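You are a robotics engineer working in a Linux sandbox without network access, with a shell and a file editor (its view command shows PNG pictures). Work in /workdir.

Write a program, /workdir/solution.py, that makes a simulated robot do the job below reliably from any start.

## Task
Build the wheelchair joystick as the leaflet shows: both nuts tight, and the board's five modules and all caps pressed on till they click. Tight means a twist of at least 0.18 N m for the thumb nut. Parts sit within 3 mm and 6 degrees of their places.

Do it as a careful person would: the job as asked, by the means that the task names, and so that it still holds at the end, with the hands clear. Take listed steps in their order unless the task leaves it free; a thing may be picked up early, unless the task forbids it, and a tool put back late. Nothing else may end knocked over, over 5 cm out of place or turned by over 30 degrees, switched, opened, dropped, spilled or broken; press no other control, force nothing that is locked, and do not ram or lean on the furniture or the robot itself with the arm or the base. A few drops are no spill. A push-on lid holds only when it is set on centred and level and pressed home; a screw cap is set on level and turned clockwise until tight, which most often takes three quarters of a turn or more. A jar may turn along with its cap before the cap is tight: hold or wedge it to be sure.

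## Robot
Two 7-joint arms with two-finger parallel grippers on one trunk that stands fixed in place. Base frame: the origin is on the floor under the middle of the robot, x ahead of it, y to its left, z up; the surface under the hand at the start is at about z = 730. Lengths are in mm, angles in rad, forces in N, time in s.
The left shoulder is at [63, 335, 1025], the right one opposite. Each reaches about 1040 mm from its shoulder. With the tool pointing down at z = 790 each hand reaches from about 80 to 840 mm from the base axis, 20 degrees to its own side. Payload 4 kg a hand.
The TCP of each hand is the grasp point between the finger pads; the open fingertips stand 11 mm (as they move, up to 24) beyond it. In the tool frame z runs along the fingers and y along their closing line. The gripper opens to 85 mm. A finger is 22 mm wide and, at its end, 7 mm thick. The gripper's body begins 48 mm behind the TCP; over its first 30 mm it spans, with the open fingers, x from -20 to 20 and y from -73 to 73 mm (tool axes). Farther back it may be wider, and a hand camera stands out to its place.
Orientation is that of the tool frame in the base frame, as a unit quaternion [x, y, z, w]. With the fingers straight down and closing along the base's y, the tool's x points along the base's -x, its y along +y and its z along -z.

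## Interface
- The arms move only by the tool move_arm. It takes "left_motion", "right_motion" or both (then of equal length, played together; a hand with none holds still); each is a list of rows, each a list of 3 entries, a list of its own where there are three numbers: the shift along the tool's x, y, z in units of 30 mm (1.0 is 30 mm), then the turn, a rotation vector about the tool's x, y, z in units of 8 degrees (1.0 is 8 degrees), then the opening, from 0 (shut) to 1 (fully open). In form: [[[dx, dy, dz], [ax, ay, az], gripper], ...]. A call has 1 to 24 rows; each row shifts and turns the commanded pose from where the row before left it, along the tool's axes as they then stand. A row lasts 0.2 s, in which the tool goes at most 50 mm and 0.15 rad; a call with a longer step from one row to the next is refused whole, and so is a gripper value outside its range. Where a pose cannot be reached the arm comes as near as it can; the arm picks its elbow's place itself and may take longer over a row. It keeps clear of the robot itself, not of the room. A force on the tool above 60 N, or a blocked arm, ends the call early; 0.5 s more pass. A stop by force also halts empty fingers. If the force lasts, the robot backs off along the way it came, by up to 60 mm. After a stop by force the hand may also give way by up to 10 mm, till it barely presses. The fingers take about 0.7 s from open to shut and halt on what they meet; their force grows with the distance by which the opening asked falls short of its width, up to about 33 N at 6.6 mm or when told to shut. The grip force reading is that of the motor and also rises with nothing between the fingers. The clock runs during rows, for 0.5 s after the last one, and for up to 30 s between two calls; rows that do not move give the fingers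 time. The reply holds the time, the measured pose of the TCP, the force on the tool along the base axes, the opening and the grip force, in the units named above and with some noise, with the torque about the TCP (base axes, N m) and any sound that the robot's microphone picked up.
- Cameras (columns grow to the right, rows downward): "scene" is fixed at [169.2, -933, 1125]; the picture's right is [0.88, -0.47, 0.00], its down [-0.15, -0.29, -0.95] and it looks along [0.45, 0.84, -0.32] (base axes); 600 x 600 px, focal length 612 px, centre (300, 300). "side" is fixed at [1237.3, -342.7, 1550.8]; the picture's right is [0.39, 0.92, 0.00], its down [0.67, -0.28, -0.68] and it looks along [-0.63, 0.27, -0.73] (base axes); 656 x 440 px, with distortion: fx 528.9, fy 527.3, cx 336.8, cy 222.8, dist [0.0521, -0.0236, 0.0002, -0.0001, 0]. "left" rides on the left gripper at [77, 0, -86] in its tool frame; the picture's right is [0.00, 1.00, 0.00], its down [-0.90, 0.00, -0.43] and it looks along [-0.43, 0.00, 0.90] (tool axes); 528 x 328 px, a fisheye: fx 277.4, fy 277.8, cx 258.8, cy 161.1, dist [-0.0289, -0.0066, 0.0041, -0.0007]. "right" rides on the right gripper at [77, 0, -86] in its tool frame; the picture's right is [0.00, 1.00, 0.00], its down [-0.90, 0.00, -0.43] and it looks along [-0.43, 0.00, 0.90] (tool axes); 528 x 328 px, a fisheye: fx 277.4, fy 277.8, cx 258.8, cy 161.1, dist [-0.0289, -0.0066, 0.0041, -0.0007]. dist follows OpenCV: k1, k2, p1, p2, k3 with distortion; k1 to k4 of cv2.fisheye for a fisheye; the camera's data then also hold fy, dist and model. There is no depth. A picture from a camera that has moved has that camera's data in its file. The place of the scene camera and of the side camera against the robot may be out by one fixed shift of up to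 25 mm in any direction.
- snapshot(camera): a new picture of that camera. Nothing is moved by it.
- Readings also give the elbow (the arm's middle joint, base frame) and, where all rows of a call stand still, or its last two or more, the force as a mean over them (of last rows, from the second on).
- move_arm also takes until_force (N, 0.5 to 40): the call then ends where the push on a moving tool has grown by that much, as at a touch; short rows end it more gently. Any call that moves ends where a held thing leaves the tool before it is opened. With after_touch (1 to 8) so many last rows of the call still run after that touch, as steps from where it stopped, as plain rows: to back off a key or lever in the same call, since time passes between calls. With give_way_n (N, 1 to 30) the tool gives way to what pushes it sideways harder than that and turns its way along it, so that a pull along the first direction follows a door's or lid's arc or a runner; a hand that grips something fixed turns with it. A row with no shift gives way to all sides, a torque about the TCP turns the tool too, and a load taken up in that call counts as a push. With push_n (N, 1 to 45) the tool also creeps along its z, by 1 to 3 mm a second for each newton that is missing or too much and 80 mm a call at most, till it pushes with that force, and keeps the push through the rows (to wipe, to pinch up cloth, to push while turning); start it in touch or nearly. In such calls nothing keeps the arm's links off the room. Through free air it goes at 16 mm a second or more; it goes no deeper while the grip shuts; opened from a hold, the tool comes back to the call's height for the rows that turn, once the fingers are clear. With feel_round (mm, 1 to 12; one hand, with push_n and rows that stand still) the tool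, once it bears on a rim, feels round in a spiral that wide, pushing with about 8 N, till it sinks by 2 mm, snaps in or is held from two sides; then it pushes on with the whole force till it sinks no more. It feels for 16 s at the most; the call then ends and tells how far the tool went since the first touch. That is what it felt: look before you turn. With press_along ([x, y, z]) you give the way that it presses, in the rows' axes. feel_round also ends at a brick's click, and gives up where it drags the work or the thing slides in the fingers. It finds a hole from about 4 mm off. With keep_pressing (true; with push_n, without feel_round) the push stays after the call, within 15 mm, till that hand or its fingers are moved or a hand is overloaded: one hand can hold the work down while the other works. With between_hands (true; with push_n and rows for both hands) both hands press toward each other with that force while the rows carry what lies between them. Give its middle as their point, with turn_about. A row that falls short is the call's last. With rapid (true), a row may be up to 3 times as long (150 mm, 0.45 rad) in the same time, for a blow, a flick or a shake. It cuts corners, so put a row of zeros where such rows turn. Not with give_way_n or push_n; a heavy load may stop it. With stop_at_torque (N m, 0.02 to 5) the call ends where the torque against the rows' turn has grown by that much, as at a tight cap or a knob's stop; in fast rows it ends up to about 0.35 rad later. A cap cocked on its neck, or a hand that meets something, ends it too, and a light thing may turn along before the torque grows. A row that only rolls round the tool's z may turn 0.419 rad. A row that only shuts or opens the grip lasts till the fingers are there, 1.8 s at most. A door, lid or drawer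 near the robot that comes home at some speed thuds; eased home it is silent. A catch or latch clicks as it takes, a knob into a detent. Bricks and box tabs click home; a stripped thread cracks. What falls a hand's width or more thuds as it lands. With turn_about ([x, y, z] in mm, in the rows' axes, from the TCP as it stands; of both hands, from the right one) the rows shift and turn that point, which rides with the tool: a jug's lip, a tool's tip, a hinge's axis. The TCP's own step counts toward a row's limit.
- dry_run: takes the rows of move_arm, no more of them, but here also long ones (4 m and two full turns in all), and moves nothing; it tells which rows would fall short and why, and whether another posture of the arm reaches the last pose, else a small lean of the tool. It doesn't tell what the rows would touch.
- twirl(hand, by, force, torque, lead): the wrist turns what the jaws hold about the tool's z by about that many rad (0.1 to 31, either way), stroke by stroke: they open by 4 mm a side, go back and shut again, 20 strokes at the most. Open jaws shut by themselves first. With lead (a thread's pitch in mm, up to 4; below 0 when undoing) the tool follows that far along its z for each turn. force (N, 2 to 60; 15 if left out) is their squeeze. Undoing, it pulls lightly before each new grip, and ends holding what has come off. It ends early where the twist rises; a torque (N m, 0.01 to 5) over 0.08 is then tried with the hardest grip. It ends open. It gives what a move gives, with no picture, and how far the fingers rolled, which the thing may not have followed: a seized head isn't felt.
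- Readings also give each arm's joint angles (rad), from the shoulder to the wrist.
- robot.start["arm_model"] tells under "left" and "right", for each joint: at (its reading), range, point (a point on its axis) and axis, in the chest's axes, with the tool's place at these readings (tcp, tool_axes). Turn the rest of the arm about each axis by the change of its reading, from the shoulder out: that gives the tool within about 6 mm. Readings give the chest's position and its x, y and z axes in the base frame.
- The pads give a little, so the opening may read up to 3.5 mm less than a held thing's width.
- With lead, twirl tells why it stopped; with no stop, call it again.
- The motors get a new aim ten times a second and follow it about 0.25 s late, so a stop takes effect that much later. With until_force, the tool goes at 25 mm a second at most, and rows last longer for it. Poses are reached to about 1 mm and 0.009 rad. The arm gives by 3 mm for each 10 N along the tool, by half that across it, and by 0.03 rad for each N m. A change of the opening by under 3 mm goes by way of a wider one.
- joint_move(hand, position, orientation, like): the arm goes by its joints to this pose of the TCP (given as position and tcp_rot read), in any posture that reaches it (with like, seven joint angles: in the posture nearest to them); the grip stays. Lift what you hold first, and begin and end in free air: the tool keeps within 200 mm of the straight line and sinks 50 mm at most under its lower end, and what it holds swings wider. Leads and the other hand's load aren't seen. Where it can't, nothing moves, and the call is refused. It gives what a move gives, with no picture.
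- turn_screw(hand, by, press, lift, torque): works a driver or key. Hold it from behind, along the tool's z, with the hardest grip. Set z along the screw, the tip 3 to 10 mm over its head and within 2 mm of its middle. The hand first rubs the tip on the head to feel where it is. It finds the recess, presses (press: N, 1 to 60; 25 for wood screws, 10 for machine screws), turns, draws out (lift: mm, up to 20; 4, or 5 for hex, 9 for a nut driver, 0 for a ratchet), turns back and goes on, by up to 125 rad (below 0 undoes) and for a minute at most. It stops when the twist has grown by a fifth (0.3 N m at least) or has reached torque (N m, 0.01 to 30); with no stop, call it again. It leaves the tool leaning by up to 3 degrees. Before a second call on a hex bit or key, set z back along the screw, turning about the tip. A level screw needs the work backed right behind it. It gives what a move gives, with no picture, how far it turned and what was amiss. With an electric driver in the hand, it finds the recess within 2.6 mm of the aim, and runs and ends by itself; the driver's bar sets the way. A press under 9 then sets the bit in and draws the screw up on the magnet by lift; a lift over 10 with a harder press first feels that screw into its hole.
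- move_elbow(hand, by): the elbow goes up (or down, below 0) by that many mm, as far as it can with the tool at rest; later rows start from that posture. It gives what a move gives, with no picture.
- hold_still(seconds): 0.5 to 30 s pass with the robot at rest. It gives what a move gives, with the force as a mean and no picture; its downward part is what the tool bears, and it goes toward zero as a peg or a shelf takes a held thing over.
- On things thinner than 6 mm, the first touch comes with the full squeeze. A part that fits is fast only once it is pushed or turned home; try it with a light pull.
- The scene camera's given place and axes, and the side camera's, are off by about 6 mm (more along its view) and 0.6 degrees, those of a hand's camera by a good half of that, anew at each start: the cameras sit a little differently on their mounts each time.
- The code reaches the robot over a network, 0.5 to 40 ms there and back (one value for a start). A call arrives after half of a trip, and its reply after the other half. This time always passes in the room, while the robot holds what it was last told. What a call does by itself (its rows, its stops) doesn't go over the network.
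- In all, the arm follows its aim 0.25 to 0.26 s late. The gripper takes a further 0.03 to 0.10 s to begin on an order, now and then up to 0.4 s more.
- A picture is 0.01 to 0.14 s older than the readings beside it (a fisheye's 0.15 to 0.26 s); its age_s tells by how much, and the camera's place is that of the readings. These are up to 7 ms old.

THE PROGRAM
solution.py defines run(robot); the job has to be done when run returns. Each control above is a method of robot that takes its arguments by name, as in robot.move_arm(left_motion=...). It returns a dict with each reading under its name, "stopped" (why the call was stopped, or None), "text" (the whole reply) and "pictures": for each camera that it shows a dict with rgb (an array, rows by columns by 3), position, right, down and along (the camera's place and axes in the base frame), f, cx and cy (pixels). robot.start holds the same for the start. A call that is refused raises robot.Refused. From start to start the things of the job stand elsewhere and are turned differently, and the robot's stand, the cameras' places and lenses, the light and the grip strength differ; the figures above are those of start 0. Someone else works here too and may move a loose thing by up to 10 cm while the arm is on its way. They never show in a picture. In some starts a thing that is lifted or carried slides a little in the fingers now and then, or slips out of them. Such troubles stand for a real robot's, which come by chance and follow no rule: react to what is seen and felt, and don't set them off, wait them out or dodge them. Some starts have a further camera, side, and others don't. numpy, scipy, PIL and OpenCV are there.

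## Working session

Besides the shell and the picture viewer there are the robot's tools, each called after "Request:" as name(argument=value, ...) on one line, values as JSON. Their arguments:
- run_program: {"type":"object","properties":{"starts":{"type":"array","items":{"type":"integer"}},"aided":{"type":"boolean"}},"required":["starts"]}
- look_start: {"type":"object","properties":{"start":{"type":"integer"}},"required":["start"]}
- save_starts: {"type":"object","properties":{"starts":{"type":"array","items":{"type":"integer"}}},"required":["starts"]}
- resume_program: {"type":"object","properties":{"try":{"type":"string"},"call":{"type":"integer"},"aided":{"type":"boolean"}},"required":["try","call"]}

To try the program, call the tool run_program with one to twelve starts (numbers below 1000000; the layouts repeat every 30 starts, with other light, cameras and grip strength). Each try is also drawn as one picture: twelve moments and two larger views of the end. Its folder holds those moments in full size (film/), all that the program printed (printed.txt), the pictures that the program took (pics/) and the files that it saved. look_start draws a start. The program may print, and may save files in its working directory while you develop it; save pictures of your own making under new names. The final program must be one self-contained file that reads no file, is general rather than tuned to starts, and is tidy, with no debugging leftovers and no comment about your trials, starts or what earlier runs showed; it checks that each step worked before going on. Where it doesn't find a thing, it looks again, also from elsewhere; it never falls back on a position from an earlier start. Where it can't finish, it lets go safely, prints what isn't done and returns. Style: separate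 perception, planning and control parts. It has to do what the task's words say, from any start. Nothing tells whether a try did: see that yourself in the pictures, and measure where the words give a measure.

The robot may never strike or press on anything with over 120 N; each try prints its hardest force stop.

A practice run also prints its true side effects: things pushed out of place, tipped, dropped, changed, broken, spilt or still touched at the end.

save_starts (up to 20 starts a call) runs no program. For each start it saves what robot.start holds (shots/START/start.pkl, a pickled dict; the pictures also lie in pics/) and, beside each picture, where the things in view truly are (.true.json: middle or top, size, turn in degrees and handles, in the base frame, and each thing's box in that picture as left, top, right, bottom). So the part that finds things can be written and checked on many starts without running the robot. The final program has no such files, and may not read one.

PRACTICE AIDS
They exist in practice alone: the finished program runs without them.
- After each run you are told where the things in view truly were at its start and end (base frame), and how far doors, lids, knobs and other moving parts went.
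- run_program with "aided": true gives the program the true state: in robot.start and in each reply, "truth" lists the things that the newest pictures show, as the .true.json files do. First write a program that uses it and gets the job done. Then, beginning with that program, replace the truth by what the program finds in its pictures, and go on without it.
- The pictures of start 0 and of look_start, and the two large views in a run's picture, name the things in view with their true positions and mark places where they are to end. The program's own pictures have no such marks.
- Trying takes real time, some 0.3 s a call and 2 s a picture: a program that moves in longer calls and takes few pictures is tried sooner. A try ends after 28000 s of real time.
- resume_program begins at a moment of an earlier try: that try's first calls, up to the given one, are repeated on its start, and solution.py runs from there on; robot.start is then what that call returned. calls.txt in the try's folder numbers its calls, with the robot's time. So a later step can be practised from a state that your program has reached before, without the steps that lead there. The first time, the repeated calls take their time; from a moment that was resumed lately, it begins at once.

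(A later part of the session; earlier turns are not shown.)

Request:
run_program(starts=[91,95,98,100,161,102,104,114,115,116,118,119])

```text
start 91: the program ran to its end; ended at 1258 s after 589 calls; force stops 0; side effects: none; picture: runs/021_start91/film.png
truly, at the start (base frame, mm): joystick base middle [614.0, -35.0, 760.0], turned -97.0 degrees; stick unit middle [529.0, 387.0, 777.0], turned 109.0 degrees; centring cone middle [726.0, -107.0, 736.0], turned 33.0 degrees; stick gaiter middle [469.0, -188.0, 745.0], turned 93.0 degrees; gaiter ring middle [565.0, -530.0, 735.0], turned -102.0 degrees; goalpost handle middle [719.0, -214.0, 748.0], turned -173.0 degrees; circuit board middle [477.0, 206.0, 748.0], turned -90.0 degrees; joystick cover middle [720.0, 170.0, 752.0], turned -92.0 degrees; handle cap middle [565.0, -429.0, 739.0], turned -89.0 degrees; plug-in fuse middle [431.0, 378.0, 739.0], turned 40.0 degrees; radio module middle [630.0, 340.0, 740.0], turned -154.0 degrees; buzzer middle [878.0, 90.0, 738.0], turned 2.0 degrees; relay middle [733.0, 403.0, 739.0], turned -31.0 degrees; display middle [429.0, 335.0, 744.0], turned 180.0 degrees; thumb nut middle [654.0, -382.0, 737.0], turned -129.0 degrees; thumb nut middle [739.0, -33.0, 737.0], turned -157.0 degrees
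truly, at the end (base frame, mm): joystick base middle [614.0, -33.0, 760.0], turned -99.0 degrees; stick unit middle [623.0, 21.0, 787.0], turned 81.0 degrees; centring cone middle [623.0, 21.0, 768.0], turned 39.0 degrees; stick gaiter middle [624.0, 21.0, 793.0], turned 66.0 degrees; gaiter ring middle [624.0, 22.0, 786.0], turned -80.0 degrees; goalpost handle middle [624.0, 20.0, 829.0], turned -98.0 degrees; circuit board middle [610.0, -65.0, 752.0], turned -99.0 degrees; joystick cover middle [615.0, -33.0, 762.0], turned -99.0 degrees; handle cap middle [623.0, 21.0, 832.0], turned -52.0 degrees; radio module middle [602.0, -115.0, 762.0], turned 81.0 degrees; buzzer middle [608.0, -79.0, 759.0], turned -52.0 degrees; display middle [616.0, -29.0, 765.0], turned 81.0 degrees; thumb nut middle [599.0, -133.0, 785.0], turned -156.0 degrees; thumb nut middle [630.0, 68.0, 785.0], turned -168.0 degrees; key cap middle [595.0, -66.0, 786.0], turned 68.0 degrees; key cap middle [591.0, -94.0, 786.0], turned 58.0 degrees
Fitted the stick unit.
Setback: the fingers did not shut on the centring cone.
Fitted the centring cone.
Fitted the circuit board.
Fitted the buzzer.
Fitted the fuse.
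Setback: the radio module slipped out of the fingers.
Fitted the radio module.
Setback: the display has been moved.
Fitted the display.
Fitted the relay.
Fitted the cover.
Fitted the first thumb nut.
Fitted the second thumb nut.
Fitted the blue cap.
Fitted the red cap.
Fitted the green cap.
Fitted the yellow cap.
Fitted the gaiter.
Fitted the gaiter ring.
Fitted the handle.
Fitted the handle cap.
The joystick is built.
time 1258 calls 589 pics 103 cpu 233

start 95: the program ran to its end; ended at 747 s after 340 calls; force stops 0; side effects: none; picture: runs/021_start95/film.png
truly, at the start (base frame, mm): joystick base middle [503.0, 45.0, 760.0], turned -109.0 degrees; stick unit middle [392.0, 36.0, 777.0], turned 30.0 degrees; centring cone middle [632.0, -2.0, 736.0], turned -41.0 degrees; stick gaiter middle [661.0, -302.0, 745.0], turned 9.0 degrees; gaiter ring middle [576.0, -166.0, 735.0], turned 100.0 degrees; goalpost handle middle [571.0, -361.0, 748.0], turned -112.0 degrees; circuit board middle [523.0, 250.0, 748.0], turned -102.0 degrees; joystick cover middle [694.0, 273.0, 752.0], turned -88.0 degrees; handle cap middle [376.0, -243.0, 739.0], turned -107.0 degrees; plug-in fuse middle [541.0, 492.0, 739.0], turned 177.0 degrees; radio module middle [735.0, 87.0, 740.0], turned -99.0 degrees; buzzer middle [789.0, 280.0, 738.0], turned -32.0 degrees; relay middle [520.0, 401.0, 739.0], turned -50.0 degrees; display middle [411.0, 342.0, 744.0], turned 21.0 degrees; thumb nut middle [553.0, -255.0, 737.0], turned -118.0 degrees; thumb nut middle [744.0, -76.0, 737.0], turned -78.0 degrees
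truly, at the end (base frame, mm): joystick base middle [489.0, 34.0, 760.0], turned -108.0 degrees; stick unit middle [507.0, 86.0, 787.0], turned 72.0 degrees; centring cone middle [508.0, 86.0, 768.0], turned -30.0 degrees; stick gaiter middle [661.0, -302.0, 745.0], turned 9.0 degrees; gaiter ring middle [576.0, -166.0, 735.0], turned 100.0 degrees; goalpost handle middle [571.0, -361.0, 748.0], turned -112.0 degrees; circuit board middle [480.0, 3.0, 752.0], turned -108.0 degrees; joystick cover middle [490.0, 33.0, 762.0], turned -108.0 degrees; handle cap middle [376.0, -243.0, 739.0], turned -107.0 degrees; plug-in fuse middle [468.0, -31.0, 761.0], turned 71.0 degrees; radio module middle [464.0, -45.0, 762.0], turned 70.0 degrees; buzzer middle [475.0, -11.0, 759.0], turned 174.0 degrees; relay middle [483.0, 13.0, 761.0], turned -108.0 degrees; display middle [491.0, 38.0, 765.0], turned -108.0 degrees; thumb nut middle [458.0, -63.0, 785.0], turned -125.0 degrees; thumb nut middle [521.0, 131.0, 792.0], turned 15.0 degrees
Fitted the stick unit.
Fitted the centring cone.
Fitted the circuit board.
Fitted the buzzer.
Fitted the fuse.
Fitted the radio module.
Fitted the display.
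Fitted the relay.
Fitted the cover.
Fitted the first thumb nut.
Setback: the left arm fell short.
Traceback (most recent call last):
  File "solution.py", line 2398, in run
    try: _run(_Robot(robot))
         ~~~~^^^^^^^^^^^^^^^
  File "solution.py", line 2310, in run
    job.build()
    ~~~~~~~~~^^
  File "solution.py", line 2294, in build
    self.assemble()
    ~~~~~~~~~~~~~^^
  File "solution.py", line 2257, in assemble
    self.advance_part(part)
    ~~~~~~~~~~~~~~~~~^^^^^^
  File "solution.py", line 2233, in advance_part
    self.seek(needed)
    ~~~~~~~~~^^^^^^^^
  File "solution.py", line 1986, in seek
    if self.look_on_assembly(part, PERCHED):
       ~~~~~~~~~~~~~~~~~~~~~^^^^^^^^^^^^^^^
  File "solution.py", line 1965, in look_on_assembly
    if (np.abs(apply(inverse(scene.base.pose), part.last_place)[:2]) - (160, 70) > part.shape.radius).any():
               ~~~~~^^^^^^^^^^^^^^^^^^^^^^^^^^^^^^^^^^^^^^^^^^^
  File "solution.py", line 57, in apply
    return np.asarray(points, float) @ T[:3, :3].T + T[:3, 3]
           ~~~~~~~~~~~~~~~~~~~~~~~~~~^~~~~~~~~~~~~
ValueError: matmul: Input operand 0 does not have enough dimensions (has 0, gufunc core with signature (n?,k),(k,m?)->(n?,m?) requires 1)

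time 747 calls 340 pics 61 cpu 146

start 98: the program ran to its end; ended at 1178 s after 568 calls; force stops 0; side effects: none; picture: runs/021_start98/film.png
truly, at the start (base frame, mm): joystick base middle [506.0, -24.0, 760.0], turned -90.0 degrees; stick unit middle [676.0, 4.0, 777.0], turned 20.0 degrees; centring cone middle [327.0, -20.0, 736.0], turned -75.0 degrees; stick gaiter middle [341.0, -242.0, 745.0], turned -145.0 degrees; gaiter ring middle [416.0, -459.0, 735.0], turned 57.0 degrees; goalpost handle middle [814.0, -354.0, 748.0], turned -150.0 degrees; circuit board middle [454.0, 265.0, 748.0], turned -86.0 degrees; joystick cover middle [628.0, 188.0, 752.0], turned 71.0 degrees; handle cap middle [584.0, -253.0, 739.0], turned 93.0 degrees; plug-in fuse middle [588.0, 396.0, 739.0], turned 122.0 degrees; radio module middle [468.0, 441.0, 740.0], turned -140.0 degrees; buzzer middle [618.0, 433.0, 738.0], turned 174.0 degrees; relay middle [511.0, 140.0, 739.0], turned -78.0 degrees; display middle [550.0, 351.0, 744.0], turned 165.0 degrees; thumb nut middle [406.0, -5.0, 737.0], turned 104.0 degrees; thumb nut middle [460.0, -260.0, 737.0], turned 156.0 degrees
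truly, at the end (base frame, mm): joystick base middle [504.0, -24.0, 760.0], turned -91.0 degrees; stick unit middle [504.0, 31.0, 787.0], turned -1.0 degrees; centring cone middle [504.0, 31.0, 768.0], turned -59.0 degrees; stick gaiter middle [505.0, 31.0, 793.0], turned -147.0 degrees; gaiter ring middle [505.0, 30.0, 786.0], turned 116.0 degrees; goalpost handle middle [504.0, 32.0, 829.0], turned -92.0 degrees; circuit board middle [504.0, -56.0, 752.0], turned -91.0 degrees; joystick cover middle [504.0, -25.0, 762.0], turned -91.0 degrees; handle cap middle [504.0, 31.0, 832.0], turned 122.0 degrees; plug-in fuse middle [503.0, -92.0, 761.0], turned 89.0 degrees; radio module middle [503.0, -107.0, 762.0], turned 89.0 degrees; buzzer middle [503.0, -71.0, 759.0], turned 113.0 degrees; relay middle [504.0, -46.0, 761.0], turned -90.0 degrees; display middle [504.0, -20.0, 765.0], turned 89.0 degrees; thumb nut middle [503.0, -126.0, 785.0], turned 100.0 degrees; thumb nut middle [505.0, 78.0, 785.0], turned 151.0 degrees
Fitted the stick unit.
Fitted the centring cone.
Fitted the circuit board.
Fitted the buzzer.
Fitted the fuse.
Fitted the radio module.
Fitted the display.
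Fitted the relay.
Fitted the cover.
Fitted the first thumb nut.
Fitted the second thumb nut.
Fitted the blue cap.
Fitted the red cap.
Fitted the green cap.
Fitted the yellow cap.
Fitted the gaiter.
Setback: the fingers did not shut on the gaiter ring.
Fitted the gaiter ring.
Fitted the handle.
Fitted the handle cap.
The joystick is built.
time 1178 calls 568 pics 93 cpu 206

start 100: the program ran to its end; ended at 699 s after 319 calls; force stops 0; side effects: none; picture: runs/021_start100/film.png
truly, at the start (base frame, mm): joystick base middle [583.0, 61.0, 760.0], turned 95.0 degrees; stick unit middle [454.0, 199.0, 777.0], turned -25.0 degrees; centring cone middle [443.0, 372.0, 736.0], turned 21.0 degrees; stick gaiter middle [588.0, -207.0, 745.0], turned -89.0 degrees; gaiter ring middle [702.0, -208.0, 735.0], turned -111.0 degrees; goalpost handle middle [683.0, -308.0, 748.0], turned 179.0 degrees; circuit board middle [629.0, 291.0, 748.0], turned -102.0 degrees; joystick cover middle [733.0, 360.0, 752.0], turned -93.0 degrees; handle cap middle [740.0, -40.0, 739.0], turned -93.0 degrees; plug-in fuse middle [477.0, 456.0, 739.0], turned 30.0 degrees; radio module middle [503.0, 119.0, 740.0], turned -169.0 degrees; buzzer middle [559.0, 367.0, 738.0], turned -87.0 degrees; relay middle [479.0, 284.0, 739.0], turned -52.0 degrees; display middle [525.0, 417.0, 744.0], turned -88.0 degrees; thumb nut middle [706.0, 168.0, 737.0], turned -167.0 degrees; thumb nut middle [508.0, 72.0, 737.0], turned 146.0 degrees
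truly, at the end (base frame, mm): joystick base middle [594.0, 90.0, 760.0], turned 89.0 degrees; stick unit middle [594.0, 35.0, 787.0], turned 0.0 degrees; centring cone middle [595.0, 35.0, 768.0], turned -53.0 degrees; stick gaiter middle [588.0, -207.0, 745.0], turned -89.0 degrees; gaiter ring middle [702.0, -208.0, 735.0], turned -111.0 degrees; goalpost handle middle [683.0, -308.0, 748.0], turned 179.0 degrees; circuit board middle [595.0, 122.0, 752.0], turned 89.0 degrees; joystick cover middle [594.0, 90.0, 762.0], turned 90.0 degrees; handle cap middle [740.0, -40.0, 739.0], turned -93.0 degrees; plug-in fuse middle [595.0, 158.0, 761.0], turned -92.0 degrees; radio module middle [596.0, 173.0, 762.0], turned -92.0 degrees; buzzer middle [595.0, 137.0, 759.0], turned -118.0 degrees; relay middle [594.0, 112.0, 761.0], turned -91.0 degrees; display middle [594.0, 86.0, 765.0], turned -91.0 degrees; thumb nut middle [586.0, 18.0, 791.0], turned 151.0 degrees; thumb nut middle [595.0, 192.0, 785.0], turned 157.0 degrees
Fitted the stick unit.
Fitted the centring cone.
Fitted the circuit board.
Fitted the buzzer.
Fitted the fuse.
Fitted the radio module.
Fitted the display.
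Fitted the relay.
Fitted the cover.
Fitted the first thumb nut.
Setback: the nut is no longer between the fingers.
Traceback (most recent call last):
  File "solution.py", line 2398, in run
    try: _run(_Robot(robot))
         ~~~~^^^^^^^^^^^^^^^
  File "solution.py", line 2310, in run
    job.build()
    ~~~~~~~~~^^
  File "solution.py", line 2294, in build
    self.assemble()
    ~~~~~~~~~~~~~^^
  File "solution.py", line 2257, in assemble
    self.advance_part(part)
    ~~~~~~~~~~~~~~~~~^^^^^^
  File "solution.py", line 2233, in advance_part
    self.seek(needed)
    ~~~~~~~~~^^^^^^^^
  File "solution.py", line 1986, in seek
    if self.look_on_assembly(part, PERCHED):
       ~~~~~~~~~~~~~~~~~~~~~^^^^^^^^^^^^^^^
  File "solution.py", line 1965, in look_on_assembly
    if (np.abs(apply(inverse(scene.base.pose), part.last_place)[:2]) - (160, 70) > part.shape.radius).any():
               ~~~~~^^^^^^^^^^^^^^^^^^^^^^^^^^^^^^^^^^^^^^^^^^^
  File "solution.py", line 57, in apply
    return np.asarray(points, float) @ T[:3, :3].T + T[:3, 3]
           ~~~~~~~~~~~~~~~~~~~~~~~~~~^~~~~~~~~~~~~
ValueError: matmul: Input operand 0 does not have enough dimensions (has 0, gufunc core with signature (n?,k),(k,m?)->(n?,m?) requires 1)

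time 699 calls 319 pics 58 cpu 134

start 161: the program ran to its end; ended at 1127 s after 536 calls; force stops 0; side effects: none; picture: runs/021_start161/film.png
truly, at the start (base frame, mm): joystick base middle [443.0, 77.0, 760.0], turned 10.0 degrees; stick unit middle [434.0, 503.0, 777.0], turned -122.0 degrees; centring cone middle [602.0, 25.0, 736.0], turned -112.0 degrees; stick gaiter middle [519.0, -245.0, 745.0], turned -140.0 degrees; gaiter ring middle [479.0, -43.0, 735.0], turned 70.0 degrees; goalpost handle middle [324.0, -405.0, 748.0], turned 173.0 degrees; circuit board middle [465.0, 308.0, 748.0], turned -92.0 degrees; joystick cover middle [621.0, 374.0, 752.0], turned -118.0 degrees; handle cap middle [627.0, -57.0, 739.0], turned -48.0 degrees; plug-in fuse middle [283.0, 177.0, 739.0], turned -55.0 degrees; radio module middle [435.0, 406.0, 740.0], turned -98.0 degrees; buzzer middle [326.0, 185.0, 738.0], turned -87.0 degrees; relay middle [390.0, 393.0, 739.0], turned 159.0 degrees; display middle [349.0, 318.0, 744.0], turned -98.0 degrees; thumb nut middle [295.0, -208.0, 737.0], turned -45.0 degrees; thumb nut middle [488.0, -122.0, 737.0], turned 135.0 degrees
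truly, at the end (base frame, mm): joystick base middle [442.0, 79.0, 760.0], turned 7.0 degrees; stick unit middle [388.0, 73.0, 787.0], turned 97.0 degrees; centring cone middle [388.0, 73.0, 768.0], turned -119.0 degrees; stick gaiter middle [388.0, 73.0, 793.0], turned -148.0 degrees; gaiter ring middle [388.0, 73.0, 786.0], turned 75.0 degrees; goalpost handle middle [387.0, 73.0, 829.0], turned -174.0 degrees; circuit board middle [475.0, 82.0, 752.0], turned 7.0 degrees; joystick cover middle [443.0, 79.0, 762.0], turned 7.0 degrees; handle cap middle [388.0, 73.0, 832.0], turned -27.0 degrees; plug-in fuse middle [511.0, 87.0, 761.0], turned 7.0 degrees; radio module middle [526.0, 88.0, 762.0], turned -173.0 degrees; buzzer middle [490.0, 84.0, 759.0], turned -95.0 degrees; relay middle [465.0, 81.0, 761.0], turned -173.0 degrees; display middle [439.0, 78.0, 765.0], turned -173.0 degrees; thumb nut middle [341.0, 66.0, 785.0], turned -152.0 degrees; thumb nut middle [544.0, 91.0, 785.0], turned 133.0 degrees
Fitted the stick unit.
Setback: the fingers did not shut on the centring cone.
Fitted the centring cone.
Fitted the circuit board.
Fitted the buzzer.
Fitted the fuse.
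Fitted the radio module.
Fitted the display.
Fitted the relay.
Fitted the cover.
Fitted the first thumb nut.
Setback: the second thumb nut is not between the fingers.
Setback: the second thumb nut has been moved.
Fitted the second thumb nut.
Fitted the blue cap.
Fitted the red cap.
Fitted the green cap.
Fitted the yellow cap.
Fitted the gaiter.
Fitted the gaiter ring.
Fitted the handle.
Fitted the handle cap.
The joystick is built.
time 1127 calls 536 pics 97 cpu 209

start 102: the program ran to its end; ended at 1165 s after 559 calls; force stops 0; side effects: none; picture: runs/021_start102/film.png
truly, at the start (base frame, mm): joystick base middle [543.0, -17.0, 760.0], turned 113.0 degrees; stick unit middle [396.0, 202.0, 777.0], turned 96.0 degrees; centring cone middle [336.0, -155.0, 736.0], turned 50.0 degrees; stick gaiter middle [462.0, -437.0, 745.0], turned 118.0 degrees; gaiter ring middle [414.0, -145.0, 735.0], turned -18.0 degrees; goalpost handle middle [618.0, -533.0, 748.0], turned -97.0 degrees; circuit board middle [479.0, 201.0, 748.0], turned -99.0 degrees; joystick cover middle [746.0, 277.0, 752.0], turned -11.0 degrees; handle cap middle [360.0, -541.0, 739.0], turned 2.0 degrees; plug-in fuse middle [608.0, 187.0, 739.0], turned -104.0 degrees; radio module middle [404.0, 65.0, 740.0], turned 170.0 degrees; buzzer middle [564.0, 328.0, 738.0], turned 103.0 degrees; relay middle [448.0, 372.0, 739.0], turned 113.0 degrees; display middle [349.0, 416.0, 744.0], turned 178.0 degrees; thumb nut middle [327.0, 71.0, 737.0], turned 119.0 degrees; thumb nut middle [533.0, -395.0, 737.0], turned -71.0 degrees
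truly, at the end (base frame, mm): joystick base middle [543.0, -16.0, 760.0], turned 112.0 degrees; stick unit middle [563.0, -67.0, 787.0], turned 112.0 degrees; centring cone middle [562.0, -68.0, 768.0], turned 42.0 degrees; stick gaiter middle [563.0, -67.0, 793.0], turned 155.0 degrees; gaiter ring middle [563.0, -68.0, 786.0], turned 4.0 degrees; goalpost handle middle [562.0, -67.0, 829.0], turned -68.0 degrees; circuit board middle [530.0, 14.0, 752.0], turned 112.0 degrees; joystick cover middle [543.0, -15.0, 762.0], turned 112.0 degrees; handle cap middle [563.0, -67.0, 832.0], turned 69.0 degrees; plug-in fuse middle [517.0, 48.0, 761.0], turned -69.0 degrees; radio module middle [511.0, 62.0, 762.0], turned 112.0 degrees; buzzer middle [525.0, 28.0, 759.0], turned 64.0 degrees; relay middle [534.0, 5.0, 761.0], turned 112.0 degrees; display middle [543.0, -19.0, 765.0], turned 112.0 degrees; thumb nut middle [580.0, -110.0, 785.0], turned 77.0 degrees; thumb nut middle [505.0, 79.0, 785.0], turned -7.0 degrees
Fitted the stick unit.
Fitted the centring cone.
Fitted the circuit board.
Fitted the buzzer.
Fitted the fuse.
Fitted the radio module.
Fitted the display.
Fitted the relay.
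Fitted the cover.
Fitted the first thumb nut.
Fitted the second thumb nut.
Fitted the blue cap.
Fitted the red cap.
Fitted the green cap.
Fitted the yellow cap.
Fitted the gaiter.
Fitted the gaiter ring.
Fitted the handle.
Fitted the handle cap.
The joystick is built.
time 1165 calls 559 pics 89 cpu 194

start 104: the program ran to its end; ended at 1111 s after 544 calls; force stops 0; side effects: none; picture: runs/021_start104/film.png
truly, at the start (base frame, mm): joystick base middle [459.0, 4.0, 760.0], turned -90.0 degrees; stick unit middle [319.0, 65.0, 777.0], turned -122.0 degrees; centring cone middle [275.0, -173.0, 736.0], turned -145.0 degrees; stick gaiter middle [567.0, -311.0, 745.0], turned -164.0 degrees; gaiter ring middle [536.0, -413.0, 735.0], turned 47.0 degrees; goalpost handle middle [403.0, -212.0, 748.0], turned -119.0 degrees; circuit board middle [457.0, 293.0, 748.0], turned -81.0 degrees; joystick cover middle [585.0, 152.0, 752.0], turned -110.0 degrees; handle cap middle [358.0, -308.0, 739.0], turned 73.0 degrees; plug-in fuse middle [573.0, 314.0, 739.0], turned 148.0 degrees; radio module middle [262.0, 136.0, 740.0], turned 108.0 degrees; buzzer middle [389.0, 201.0, 738.0], turned 122.0 degrees; relay middle [387.0, 115.0, 739.0], turned -100.0 degrees; display middle [385.0, 488.0, 744.0], turned -93.0 degrees; thumb nut middle [404.0, -379.0, 737.0], turned -79.0 degrees; thumb nut middle [279.0, -110.0, 737.0], turned 109.0 degrees
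truly, at the end (base frame, mm): joystick base middle [458.0, 5.0, 760.0], turned -91.0 degrees; stick unit middle [459.0, 61.0, 787.0], turned -91.0 degrees; centring cone middle [459.0, 61.0, 768.0], turned -132.0 degrees; stick gaiter middle [460.0, 61.0, 793.0], turned -121.0 degrees; gaiter ring middle [460.0, 60.0, 786.0], turned 106.0 degrees; goalpost handle middle [459.0, 61.0, 829.0], turned -92.0 degrees; circuit board middle [458.0, -26.0, 752.0], turned -91.0 degrees; joystick cover middle [458.0, 5.0, 762.0], turned -91.0 degrees; handle cap middle [459.0, 61.0, 832.0], turned 116.0 degrees; plug-in fuse middle [457.0, -62.0, 761.0], turned 89.0 degrees; radio module middle [456.0, -78.0, 762.0], turned 89.0 degrees; buzzer middle [457.0, -41.0, 759.0], turned 105.0 degrees; relay middle [458.0, -16.0, 761.0], turned -91.0 degrees; display middle [458.0, 10.0, 765.0], turned -91.0 degrees; thumb nut middle [460.0, 107.0, 785.0], turned 48.0 degrees; thumb nut middle [456.0, -97.0, 785.0], turned 118.0 degrees
Fitted the stick unit.
Setback: the fingers did not shut on the centring cone.
Fitted the centring cone.
Fitted the circuit board.
Fitted the buzzer.
Fitted the fuse.
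Fitted the radio module.
Fitted the display.
Fitted the relay.
Fitted the cover.
Fitted the first thumb nut.
Fitted the second thumb nut.
Fitted the blue cap.
Fitted the red cap.
Fitted the green cap.
Fitted the yellow cap.
Fitted the gaiter.
Fitted the gaiter ring.
Setback: the fingers did not shut on the handle.
Setback: the handle has been moved.
Fitted the handle.
Fitted the handle cap.
The joystick is built.
time 1111 calls 544 pics 95 cpu 198

start 114: the program ran to its end; ended at 1241 s after 582 calls; force stops 0; side effects: none; picture: runs/021_start114/film.png
truly, at the start (base frame, mm): joystick base middle [504.0, 110.0, 760.0], turned 43.0 degrees; stick unit middle [493.0, 282.0, 777.0], turned -43.0 degrees; centring cone middle [687.0, 57.0, 736.0], turned 127.0 degrees; stick gaiter middle [719.0, -68.0, 745.0], turned 61.0 degrees; gaiter ring middle [733.0, -467.0, 735.0], turned 152.0 degrees; goalpost handle middle [460.0, -445.0, 748.0], turned 123.0 degrees; circuit board middle [602.0, 321.0, 748.0], turned -115.0 degrees; joystick cover middle [726.0, 290.0, 752.0], turned -78.0 degrees; handle cap middle [427.0, -169.0, 739.0], turned 66.0 degrees; plug-in fuse middle [421.0, 379.0, 739.0], turned -7.0 degrees; radio module middle [755.0, 125.0, 740.0], turned 149.0 degrees; buzzer middle [472.0, 414.0, 738.0], turned 179.0 degrees; relay middle [603.0, 438.0, 739.0], turned -178.0 degrees; display middle [741.0, 521.0, 744.0], turned 46.0 degrees; thumb nut middle [595.0, -48.0, 737.0], turned -118.0 degrees; thumb nut middle [682.0, -147.0, 737.0], turned -145.0 degrees
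truly, at the end (base frame, mm): joystick base middle [501.0, 113.0, 760.0], turned 43.0 degrees; stick unit middle [461.0, 77.0, 787.0], turned -47.0 degrees; centring cone middle [462.0, 77.0, 768.0], turned 124.0 degrees; stick gaiter middle [461.0, 77.0, 793.0], turned -121.0 degrees; gaiter ring middle [462.0, 77.0, 786.0], turned -151.0 degrees; goalpost handle middle [461.0, 78.0, 829.0], turned -138.0 degrees; circuit board middle [525.0, 135.0, 752.0], turned 43.0 degrees; joystick cover middle [503.0, 113.0, 762.0], turned 43.0 degrees; handle cap middle [461.0, 77.0, 832.0], turned 94.0 degrees; plug-in fuse middle [552.0, 159.0, 761.0], turned 42.0 degrees; radio module middle [563.0, 170.0, 762.0], turned -138.0 degrees; buzzer middle [536.0, 145.0, 759.0], turned 146.0 degrees; relay middle [518.0, 128.0, 761.0], turned 42.0 degrees; display middle [499.0, 110.0, 765.0], turned -139.0 degrees; thumb nut middle [576.0, 182.0, 785.0], turned -115.0 degrees; thumb nut middle [426.0, 44.0, 785.0], turned -142.0 degrees
Fitted the stick unit.
Fitted the centring cone.
Fitted the circuit board.
Fitted the buzzer.
Fitted the fuse.
Fitted the radio module.
Fitted the display.
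Fitted the relay.
Fitted the cover.
Fitted the first thumb nut.
Fitted the second thumb nut.
Setback: the blue cap is not between the fingers.
Setback: the blue cap has been moved.
Fitted the blue cap.
Fitted the red cap.
Fitted the green cap.
Fitted the yellow cap.
Setback: the fingers did not shut on the gaiter.
Setback: the fingers did not shut on the gaiter.
Fitted the gaiter.
Fitted the gaiter ring.
Fitted the handle.
Fitted the handle cap.
The joystick is built.
time 1240 calls 582 pics 103 cpu 241

start 115: the program ran to its end; ended at 1126 s after 544 calls; force stops 0; side effects: none; picture: runs/021_start115/film.png
truly, at the start (base frame, mm): joystick base middle [574.0, 18.0, 760.0], turned -90.0 degrees; stick unit middle [459.0, 71.0, 777.0], turned -68.0 degrees; centring cone middle [400.0, -18.0, 736.0], turned -153.0 degrees; stick gaiter middle [399.0, -263.0, 745.0], turned -66.0 degrees; gaiter ring middle [478.0, -101.0, 735.0], turned -84.0 degrees; goalpost handle middle [504.0, -281.0, 748.0], turned -29.0 degrees; circuit board middle [500.0, 229.0, 748.0], turned -118.0 degrees; joystick cover middle [703.0, 192.0, 752.0], turned -79.0 degrees; handle cap middle [653.0, -360.0, 739.0], turned 67.0 degrees; plug-in fuse middle [525.0, -171.0, 739.0], turned -3.0 degrees; radio module middle [624.0, 426.0, 740.0], turned -109.0 degrees; buzzer middle [388.0, 191.0, 738.0], turned -9.0 degrees; relay middle [361.0, 130.0, 739.0], turned -65.0 degrees; display middle [605.0, 287.0, 744.0], turned -99.0 degrees; thumb nut middle [571.0, -342.0, 737.0], turned 108.0 degrees; thumb nut middle [599.0, -212.0, 737.0], turned 55.0 degrees
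truly, at the end (base frame, mm): joystick base middle [574.0, 18.0, 760.0], turned -91.0 degrees; stick unit middle [576.0, 72.0, 787.0], turned -91.0 degrees; centring cone middle [576.0, 72.0, 768.0], turned -140.0 degrees; stick gaiter middle [575.0, 72.0, 793.0], turned -6.0 degrees; gaiter ring middle [576.0, 72.0, 786.0], turned -86.0 degrees; goalpost handle middle [575.0, 72.0, 829.0], turned 88.0 degrees; circuit board middle [573.0, -15.0, 752.0], turned -92.0 degrees; joystick cover middle [575.0, 18.0, 762.0], turned -91.0 degrees; handle cap middle [576.0, 72.0, 832.0], turned 110.0 degrees; plug-in fuse middle [572.0, -51.0, 761.0], turned 87.0 degrees; radio module middle [572.0, -66.0, 762.0], turned -92.0 degrees; buzzer middle [573.0, -30.0, 759.0], turned -23.0 degrees; relay middle [574.0, -5.0, 761.0], turned -92.0 degrees; display middle [574.0, 21.0, 765.0], turned -92.0 degrees; thumb nut middle [572.0, -84.0, 785.0], turned 136.0 degrees; thumb nut middle [576.0, 120.0, 785.0], turned 78.0 degrees
Fitted the stick unit.
Fitted the centring cone.
Fitted the circuit board.
Setback: the buzzer slipped out of the fingers.
Fitted the buzzer.
Fitted the fuse.
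Fitted the radio module.
Fitted the display.
Fitted the relay.
Fitted the cover.
Fitted the first thumb nut.
Fitted the second thumb nut.
Fitted the blue cap.
Fitted the red cap.
Fitted the green cap.
Fitted the yellow cap.
Fitted the gaiter.
Fitted the gaiter ring.
Setback: the handle slipped out of the fingers.
Fitted the handle.
Fitted the handle cap.
The joystick is built.
time 1126 calls 544 pics 98 cpu 207

start 116: the program ran to its end; ended at 1131 s after 540 calls; force stops 0; side effects: none; picture: runs/021_start116/film.png
truly, at the start (base frame, mm): joystick base middle [513.0, 29.0, 760.0], turned -7.0 degrees; stick unit middle [355.0, 368.0, 777.0], turned -128.0 degrees; centring cone middle [346.0, -3.0, 736.0], turned 134.0 degrees; stick gaiter middle [606.0, -238.0, 745.0], turned -75.0 degrees; gaiter ring middle [583.0, -404.0, 735.0], turned 56.0 degrees; goalpost handle middle [358.0, -243.0, 748.0], turned -26.0 degrees; circuit board middle [425.0, 225.0, 748.0], turned -118.0 degrees; joystick cover middle [609.0, 268.0, 752.0], turned -90.0 degrees; handle cap middle [635.0, -139.0, 739.0], turned 136.0 degrees; plug-in fuse middle [507.0, 121.0, 739.0], turned 55.0 degrees; radio module middle [491.0, 370.0, 740.0], turned 152.0 degrees; buzzer middle [434.0, 364.0, 738.0], turned 180.0 degrees; relay middle [707.0, 270.0, 739.0], turned -12.0 degrees; display middle [370.0, 114.0, 744.0], turned -180.0 degrees; thumb nut middle [461.0, -150.0, 737.0], turned -119.0 degrees; thumb nut middle [399.0, -342.0, 737.0], turned 99.0 degrees
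truly, at the end (base frame, mm): joystick base middle [510.0, 32.0, 760.0], turned -9.0 degrees; stick unit middle [456.0, 40.0, 787.0], turned 171.0 degrees; centring cone middle [456.0, 40.0, 768.0], turned 141.0 degrees; stick gaiter middle [456.0, 40.0, 793.0], turned -39.0 degrees; gaiter ring middle [456.0, 41.0, 786.0], turned 77.0 degrees; goalpost handle middle [455.0, 40.0, 829.0], turned -9.0 degrees; circuit board middle [542.0, 27.0, 752.0], turned -9.0 degrees; joystick cover middle [511.0, 32.0, 762.0], turned -9.0 degrees; handle cap middle [456.0, 40.0, 832.0], turned 157.0 degrees; plug-in fuse middle [577.0, 22.0, 761.0], turned -10.0 degrees; radio module middle [593.0, 19.0, 762.0], turned 171.0 degrees; buzzer middle [557.0, 25.0, 759.0], turned 141.0 degrees; relay middle [532.0, 28.0, 761.0], turned -8.0 degrees; display middle [506.0, 32.0, 765.0], turned 171.0 degrees; thumb nut middle [611.0, 16.0, 785.0], turned -107.0 degrees; thumb nut middle [409.0, 48.0, 785.0], turned 111.0 degrees
Fitted the stick unit.
Fitted the centring cone.
Fitted the circuit board.
Fitted the buzzer.
Fitted the fuse.
Fitted the radio module.
Fitted the display.
Fitted the relay.
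Fitted the cover.
Fitted the first thumb nut.
Fitted the second thumb nut.
Fitted the blue cap.
Fitted the red cap.
Fitted the green cap.
Fitted the yellow cap.
Fitted the gaiter.
Fitted the gaiter ring.
Fitted the handle.
Fitted the handle cap.
The joystick is built.
time 1130 calls 540 pics 91 cpu 211

start 118: the program ran to its end; ended at 1313 s after 608 calls; force stops 0; side effects: none; picture: runs/021_start118/film.png
truly, at the start (base frame, mm): joystick base middle [515.0, -60.0, 760.0], turned -90.0 degrees; stick unit middle [393.0, -226.0, 777.0], turned 21.0 degrees; centring cone middle [595.0, -150.0, 736.0], turned -89.0 degrees; stick gaiter middle [389.0, -348.0, 745.0], turned -66.0 degrees; gaiter ring middle [613.0, -294.0, 735.0], turned -44.0 degrees; goalpost handle middle [502.0, -342.0, 748.0], turned 19.0 degrees; circuit board middle [494.0, 210.0, 748.0], turned -108.0 degrees; joystick cover middle [639.0, 117.0, 752.0], turned -88.0 degrees; handle cap middle [320.0, -373.0, 739.0], turned 106.0 degrees; plug-in fuse middle [332.0, -172.0, 739.0], turned 38.0 degrees; radio module middle [394.0, 288.0, 740.0], turned -10.0 degrees; buzzer middle [394.0, -16.0, 738.0], turned 115.0 degrees; relay middle [616.0, 285.0, 739.0], turned -44.0 degrees; display middle [571.0, 117.0, 744.0], turned 140.0 degrees; thumb nut middle [613.0, -73.0, 737.0], turned -23.0 degrees; thumb nut middle [435.0, -506.0, 737.0], turned -122.0 degrees
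truly, at the end (base frame, mm): joystick base middle [514.0, -61.0, 760.0], turned -91.0 degrees; stick unit middle [514.0, -5.0, 787.0], turned -1.0 degrees; centring cone middle [515.0, -5.0, 768.0], turned -45.0 degrees; stick gaiter middle [515.0, -5.0, 793.0], turned -22.0 degrees; gaiter ring middle [515.0, -5.0, 786.0], turned -30.0 degrees; goalpost handle middle [514.0, -5.0, 829.0], turned 89.0 degrees; circuit board middle [513.0, -92.0, 752.0], turned -91.0 degrees; joystick cover middle [514.0, -60.0, 762.0], turned -91.0 degrees; handle cap middle [514.0, -5.0, 832.0], turned -29.0 degrees; plug-in fuse middle [513.0, -128.0, 761.0], turned 90.0 degrees; buzzer middle [513.0, -107.0, 759.0], turned 114.0 degrees; relay middle [513.0, -82.0, 761.0], turned -91.0 degrees; display middle [513.0, -56.0, 765.0], turned 90.0 degrees; thumb nut middle [513.0, -163.0, 785.0], turned -41.0 degrees; thumb nut middle [515.0, 41.0, 785.0], turned -50.0 degrees; key cap middle [499.0, -96.0, 786.0], turned 46.0 degrees
Fitted the stick unit.
Fitted the centring cone.
Fitted the circuit board.
Fitted the buzzer.
Fitted the fuse.
Fitted the radio module.
Fitted the display.
Fitted the relay.
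Fitted the cover.
Fitted the first thumb nut.
Fitted the second thumb nut.
Setback: the blue cap is not between the fingers.
Setback: the blue cap has been moved.
Fitted the blue cap.
Fitted the red cap.
Fitted the green cap.
Fitted the yellow cap.
Fitted the gaiter.
Fitted the gaiter ring.
Fitted the handle.
Fitted the handle cap.
The joystick is built.
time 1313 calls 608 pics 106 cpu 236

start 119: the program ran to its end; ended at 1286 s after 605 calls; force stops 0; side effects: none; picture: runs/021_start119/film.png
truly, at the start (base frame, mm): joystick base middle [518.0, -36.0, 760.0], turned 100.0 degrees; stick unit middle [394.0, -46.0, 777.0], turned -180.0 degrees; centring cone middle [647.0, -155.0, 736.0], turned 51.0 degrees; stick gaiter middle [711.0, -142.0, 745.0], turned -158.0 degrees; gaiter ring middle [459.0, -213.0, 735.0], turned 76.0 degrees; goalpost handle middle [622.0, -248.0, 748.0], turned 162.0 degrees; circuit board middle [515.0, 252.0, 748.0], turned -77.0 degrees; joystick cover middle [666.0, 228.0, 752.0], turned -79.0 degrees; handle cap middle [488.0, -346.0, 739.0], turned -16.0 degrees; plug-in fuse middle [368.0, -133.0, 739.0], turned -115.0 degrees; radio module middle [415.0, 190.0, 740.0], turned -29.0 degrees; buzzer middle [422.0, 290.0, 738.0], turned 10.0 degrees; relay middle [707.0, 53.0, 739.0], turned 104.0 degrees; display middle [613.0, 22.0, 744.0], turned -178.0 degrees; thumb nut middle [678.0, -37.0, 737.0], turned 66.0 degrees; thumb nut middle [434.0, -324.0, 737.0], turned 160.0 degrees
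truly, at the end (base frame, mm): joystick base middle [519.0, -36.0, 760.0], turned 99.0 degrees; stick unit middle [528.0, -90.0, 787.0], turned -171.0 degrees; centring cone middle [528.0, -89.0, 768.0], turned 61.0 degrees; stick gaiter middle [528.0, -90.0, 793.0], turned -140.0 degrees; gaiter ring middle [529.0, -90.0, 786.0], turned 100.0 degrees; goalpost handle middle [528.0, -90.0, 829.0], turned 99.0 degrees; circuit board middle [514.0, -5.0, 752.0], turned 100.0 degrees; joystick cover middle [520.0, -37.0, 762.0], turned 99.0 degrees; handle cap middle [528.0, -90.0, 832.0], turned 8.0 degrees; plug-in fuse middle [508.0, 31.0, 761.0], turned -80.0 degrees; radio module middle [506.0, 46.0, 762.0], turned -81.0 degrees; buzzer middle [512.0, 10.0, 759.0], turned -26.0 degrees; relay middle [516.0, -15.0, 761.0], turned 100.0 degrees; display middle [520.0, -40.0, 765.0], turned 100.0 degrees; thumb nut middle [536.0, -137.0, 785.0], turned 15.0 degrees; thumb nut middle [503.0, 65.0, 785.0], turned -159.0 degrees
Fitted the stick unit.
Fitted the centring cone.
Fitted the circuit board.
Fitted the buzzer.
Fitted the fuse.
Fitted the radio module.
Fitted the display.
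Fitted the relay.
Fitted the cover.
Fitted the first thumb nut.
Fitted the second thumb nut.
Fitted the blue cap.
Fitted the red cap.
Fitted the green cap.
Fitted the yellow cap.
Fitted the gaiter.
Fitted the gaiter ring.
Setback: the handle did not go onto its seat.
Fitted the handle.
Fitted the handle cap.
The joystick is built.
time 1286 calls 605 pics 95 cpu 236
```

```bash
cd /workdir; sed -n '/Fitted the first thumb/,$p' runs/021_start95/log.txt | cut -c1-200 | head -50; echo ======; sed -n '/Fitted the first thumb/,$p' runs/021_start100/log.txt | cut -c1-200 | head -40
```

```text
*** Fitted the first thumb nut.
   > plan_transfer second thumb nut right cost 0.8 open 39.3 ferry to [612 77] cpu 2.7
#302 t652 r size_up.travel.move r1  p[470.0 -50.8 865.7] e[-0.1 0.0 -0.1] y-0.27 w33.3 F[0.4 -0.1 -0.2] Tz0.03  
#303 t655 r size_up.travel.move r11  p[726.8 -67.8 815.3] e[-0.2 1.8 -0.8] y-0.27 w39.4 F[0.5 0.1 -0.6] Tz-0.02  
#304 t655 PIC 56 right size_up.look
   > locate second thumb nut [744.7 -76.1 730.0] yaw -0.0 lean 0.0 moved [-1.3 -1.4]  cpu 0.3
   > review [] cpu 0.1
   > plan_transfer second thumb nut right cost 0.7 open 39.3 ferry to [612 77] cpu 3.8
#305 t661 r pick.travel.move r6  p[737.1 -76.1 773.6] e[-0.2 -2.0 0.9] y-0.26 w39.4 F[0.2 0.2 -0.4] Tz0.01  
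#306 t662 r pick.advance r3 until_force=4 p[741.0 -75.1 761.3] e[0.6 -0.2 0.1] y-0.26 w39.4 F[0.1 -0.6 0.8] Tz-0.04  
#307 t663 r pick.move r4  p[740.8 -74.7 757.9] e[-0.4 0.4 -0.4] y-0.26 w39.4 F[-0.3 0.2 -0.1] Tz0.01  
#308 t663 PIC 57 right pick.look
   > still_there second thumb nut True score 0.93 off [0.2 -0.0] cpu 0.3
#309 t665 r pick.set_opening r2  p[740.8 -74.7 758.0] e[-0.4 0.4 -0.3] y-0.26 w25.6 F[-0.1 0.0 0.0] Tz0.01  
#310 t666 r pick.move r3  p[741.3 -74.4 779.7] e[0.5 0.3 -0.3] y-0.26 w25.6 F[0.8 -0.7 0.1] Tz-0.02  
#311 t672 r set_down.travel.move r24  p[648.7 35.3 792.4] y-3.08 w25.6 F[-0.4 0.2 -0.3] Tz0.04  
#312 t674 r set_down.travel.move r12  p[612.6 77.4 789.9] e[0.8 0.5 1.6] y2.09 w25.6 F[0.3 0.2 -0.1] Tz-0.01  
#313 t678 r set_down.advance r14 until_force=3 p[611.9 77.0 758.3] e[0.1 0.1 8.0] y2.09 w25.6 F[0.2 0.2 0.5] Tz0.00 STOP stopped in row 13 (right hand): the force on the tool changed by as much as was
#314 t679 r set_down.let_go.set_opening r2  p[611.9 77.0 758.3] e[0.1 0.1 8.0] y2.09 w40.4 F[0.2 0.1 -0.0] Tz0.02  
#315 t681 r set_down.withdraw.move r6  p[620.0 62.4 814.4] e[0.3 -0.8 -1.8] y2.09 w40.4 F[-0.0 -0.2 0.0] Tz0.01  
   > plan_transfer second thumb nut left cost 0.0 open 39.3  cpu 1.9
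#316 t688 r size_up.use.park.travel.move r19  p[399.3 -520.1 980.8] e[-0.7 -0.1 0.8] y-2.20 w40.4 F[-0.4 -1.0 0.1] Tz-0.02  
#317 t688 l size_up.travel.move r1  p[399.2 518.6 980.1] e[0.0 -0.1 0.0] y2.19 w74.4 F[-0.4 -0.1 -0.0] Tz-0.02  
#318 t692 l size_up.travel.move r17  p[611.7 81.0 815.1] e[1.7 1.0 -1.1] y-2.61 w39.8 F[0.2 0.0 -0.6] Tz0.02  
#319 t692 PIC 58 left size_up.look
   > locate second thumb nut [610.1 80.4 730.0] yaw -0.0 lean 0.0 moved [0.1 0.4]  cpu 1.2
   > review [] cpu 0.1
   > plan_transfer second thumb nut left cost 0.0 open 39.3  cpu 1.6
#320 t698 l pick.travel.move r10  p[609.3 80.5 771.9] e[-0.8 0.1 0.7] y-1.84 w39.8 F[-0.1 -0.2 -0.2] Tz0.03  
#321 t699 l pick.advance r3 until_force=4 p[610.8 80.5 758.8] e[0.7 0.1 -0.4] y-1.84 w39.8 F[-0.3 0.7 0.7] Tz-0.03  
#322 t700 l pick.move r4  p[609.6 80.0 756.8] e[-0.5 -0.4 0.6] y-1.83 w39.8 F[0.0 -0.1 0.4] Tz0.00  
#323 t700 PIC 59 left pick.look
   > still_there second thumb nut True score 0.92 off [0.3 -0.5] cpu 0.3
#324 t702 l pick.set_opening r2  p[609.7 80.0 756.9] e[-0.4 -0.4 0.7] y-1.83 w25.0 F[-0.1 0.1 0.0] Tz-0.01  
#325 t703 l pick.move r3  p[609.3 80.3 778.5] e[-0.4 0.3 -0.4] y-1.83 w25.0 F[-0.3 -0.2 -0.3] Tz-0.01  
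#326 t707 l fit.seat.aim.travel.move r13  p[524.4 111.7 887.5] e[-0.7 -0.3 -0.5] y-1.91 w25.0 F[-0.2 0.2 -0.1] Tz0.00  
#327 t707 PIC 60 left fit.seat.aim.look
   > locate base [502.0 44.6 730.0] yaw -110.4 lean 0.0 moved [0.4 -1.1]  cpu 0.7
   > measure_seat second thumb nut off [0.00 0.00 0.00] [537.4 140.3 777.5] yaw -110.4 lean 0.0 cpu 0.0
#328 t710 l fit.seat.travel.move r7  p[537.5 139.3 839.2] e[0.2 -0.5 0.4] y-1.93 w25.0 F[0.0 -0.0 -0.1] Tz-0.01  
#329 t711 l fit.seat.advance r3 until_force=4 p[537.3 140.7 823.9] e[0.0 0.9 -0.9] y-1.93 w25.0 F[0.4 0.8 0.0] Tz0.00  
#330 t712 l fit.seat.settle.move r3  p[537.4 140.1 825.2] e[0.1 0.3 0.4] y-1.93 w25.0 F[-0.4 0.0 0.1] Tz0.02  
#331 t714 l fit.seat.lower.advance r4 until_force=2.5 p[537.7 140.1 816.5] e[0.4 0.3 0.2] y-1.93 w25.0 F[0.1 0.7 -0.8] Tz0.00  
#332 t715 l fit.seat.lower.advance r8 until_force=2 p[537.9 139.9 816.5] e[0.6 0.1 9.2] y-1.93 w25.0 F[-1.1 -0.5 0.4] Tz-0.01 STOP stopped in row 3 (left hand): the force on the tool changed by as muc
#333 t716 l fit.seat.lower.push.advance r9 until_force=5 p[537.7 139.8 816.4] e[-0.2 -0.1 10.1] y-1.93 w25.0 F[-0.3 0.1 -0.2] Tz-0.04 STOP stopped in row 3 (left hand): the force on the tool changed b
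#334 t733 l fit.seat.lower.feel_in r2 push_n=8 feel_round=5 p[537.6 140.6 810.7] e[-0.3 0.7 4.4] y-1.95 w25.0 F[-1.0 1.5 7.6] Tz0.02  
#335 t735 l fit.screw_down.let_go.set_opening r2  p[537.8 140.5 810.6] e[-0.1 0.6 4.3] y-1.95 w33.1 F[-0.1 -0.1 -0.1] Tz-0.02  
   > plan_stroke 1.60 cpu 0.4
#336 t741 l fit.screw_down.travel.move r20  p[541.0 143.2 815.2] e[3.7 3.4 8.9] y2.11 w38.7 F[8.6 7.0 20.8] Tz0.03  
#337 t743 l fit.screw_down.settle.move r3  p[542.3 143.9 812.8] e[5.0 4.1 6.5] y2.11 w42.0 F[13.4 12.1 28.4] Tz0.00  
======
*** Fitted the first thumb nut.
   > plan_transfer second thumb nut left cost 0.4 open 39.3  cpu 1.5
#281 t607 l size_up.travel.move r1  p[574.5 163.6 864.5] e[0.0 0.0 0.0] y-1.21 w33.6 F[-0.1 0.0 -0.1] Tz0.02  
#282 t612 l size_up.travel.move r24  p[691.1 167.6 853.2] y1.73 w39.5 F[0.1 -0.6 0.1] Tz0.01  
#283 t614 l size_up.travel.move r7  p[706.2 168.3 817.1] e[0.2 0.4 0.9] y1.32 w39.5 F[-0.3 0.1 -0.4] Tz-0.01  
#284 t614 PIC 52 left size_up.look
   > locate second thumb nut [706.0 168.1 730.0] yaw -0.0 lean 0.0 moved [0.0 0.2]  cpu 0.3
   > review [] cpu 0.0
   > plan_transfer second thumb nut left cost 0.4 open 39.3  cpu 1.6
#285 t618 l pick.travel.move r6  p[706.1 168.7 771.0] e[0.1 0.6 -0.2] y1.31 w39.5 F[0.3 0.1 -0.2] Tz-0.02  
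#286 t619 l pick.advance r3 until_force=4 p[705.6 167.6 759.5] e[-0.4 -0.5 0.3] y1.31 w39.5 F[0.6 -0.3 -0.4] Tz0.00  
#287 t620 l pick.move r4  p[705.7 167.7 756.4] e[-0.3 -0.4 0.2] y1.31 w39.5 F[0.2 -0.3 0.0] Tz-0.01  
#288 t620 PIC 53 left pick.look
   > still_there second thumb nut True score 0.91 off [-0.2 0.2] cpu 0.4
#289 t622 l pick.set_opening r2  p[705.7 167.7 756.4] e[-0.3 -0.4 0.2] y1.31 w26.0 F[-0.0 0.1 -0.2] Tz0.02  
#290 t623 l pick.move r2  p[705.7 168.0 777.5] e[0.0 0.3 -0.9] y1.31 w26.0 F[-0.2 0.1 -0.8] Tz-0.02  
#291 t628 l fit.seat.aim.travel.move r16  p[610.6 -14.6 882.2] e[-1.0 0.3 0.3] y0.87 w26.0 F[0.1 -0.2 -0.2] Tz-0.02  
#292 t628 PIC 54 left fit.seat.aim.look
   > locate base [582.7 62.6 730.0] yaw 95.3 lean 0.0 moved [-0.1 -0.5]  cpu 0.6
   > measure_seat second thumb nut off [0.00 0.00 0.00] [592.1 -39.0 777.5] yaw 95.3 lean 0.0 cpu 0.0
#293 t630 l fit.seat.travel.move r7  p[591.9 -39.4 841.4] e[0.0 -0.2 -0.0] y0.88 w26.0 F[0.2 -0.1 -0.3] Tz-0.06  
#294 t632 l fit.seat.advance r3 until_force=4 p[592.1 -40.0 828.5] e[0.2 -0.8 1.1] y0.88 w26.0 F[-0.6 -0.3 -0.2] Tz0.00  
#295 t634 l fit.seat.settle.move r3  p[591.7 -39.2 827.1] e[-0.2 0.0 -0.3] y0.88 w26.0 F[0.5 0.2 -0.1] Tz0.00  
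#296 t635 l fit.seat.lower.advance r5 until_force=2.5 p[591.8 -39.5 815.7] e[-0.1 -0.3 -0.2] y0.87 w26.0 F[-0.4 -0.3 -1.2] Tz0.03  
#297 t636 l fit.seat.lower.advance r8 until_force=2 p[591.9 -39.5 815.8] e[0.0 -0.3 8.9] y0.88 w26.0 F[0.2 0.0 0.4] Tz0.00 STOP stopped in row 3 (left hand): the force on the tool changed by as much a
#298 t638 l fit.seat.lower.push.advance r9 until_force=5 p[592.3 -39.6 816.9] e[0.4 -0.1 11.0] y0.88 w26.0 F[0.2 1.2 1.0] Tz-0.03 STOP stopped in row 5 (left hand): the force on the tool changed by as
#299 t655 l fit.seat.lower.feel_in r2 push_n=8 feel_round=5 p[585.7 -42.0 806.8] e[-6.2 -2.5 0.9] y0.89 w25.2 F[-1.0 0.4 7.4] Tz-0.01  
#300 t657 l fit.seat.withdraw.move r5  p[578.5 -48.5 820.6] e[-6.9 -6.3 -7.2] y0.88 w25.2 F[0.1 0.9 -7.2] Tz0.06  
#301 t660 l fit.seat.aim.travel.move r9  p[612.2 -15.5 884.1] e[0.5 -0.2 2.6] y0.88 w25.3 F[-0.3 -0.5 -7.8] Tz0.14  
#302 t660 PIC 55 left fit.seat.aim.look
   > locate base None moved   cpu 0.6
#303 t663 l aim.seek.look_round.looks.travel.move r10  p[582.5 61.6 920.4] e[-0.2 -1.0 0.4] y1.04 w25.3 F[-0.1 -0.1 0.0] Tz-0.02  
#304 t663 PIC 56 left seat.aim.seek.look_round.looks.look
   > search 
        base [593.8 87.8 730.0] yaw 90.2 lean 0.0  cpu 6.8
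#305 t674 l fit.seat.aim.travel.move r9  p[617.2 7.7 881.6] e[1.4 0.1 0.1] y0.79 w25.3 F[0.3 -0.1 -0.3] Tz0.01  
#306 t674 PIC 57 left fit.seat.aim.look
   > locate base [594.3 89.8 730.0] yaw 90.0 lean 0.0 moved [0.5 2.0]  cpu 0.5
   > measure_seat second thumb nut off [0.00 0.00 0.00] [594.4 -12.2 777.5] yaw 90.0 lean 0.0 cpu 0.0
#307 t676 l fit.seat.travel.move r7  p[594.0 -11.9 841.8] e[-0.1 0.6 0.4] y0.79 w25.3 F[0.3 0.4 -0.1] Tz0.00  
```

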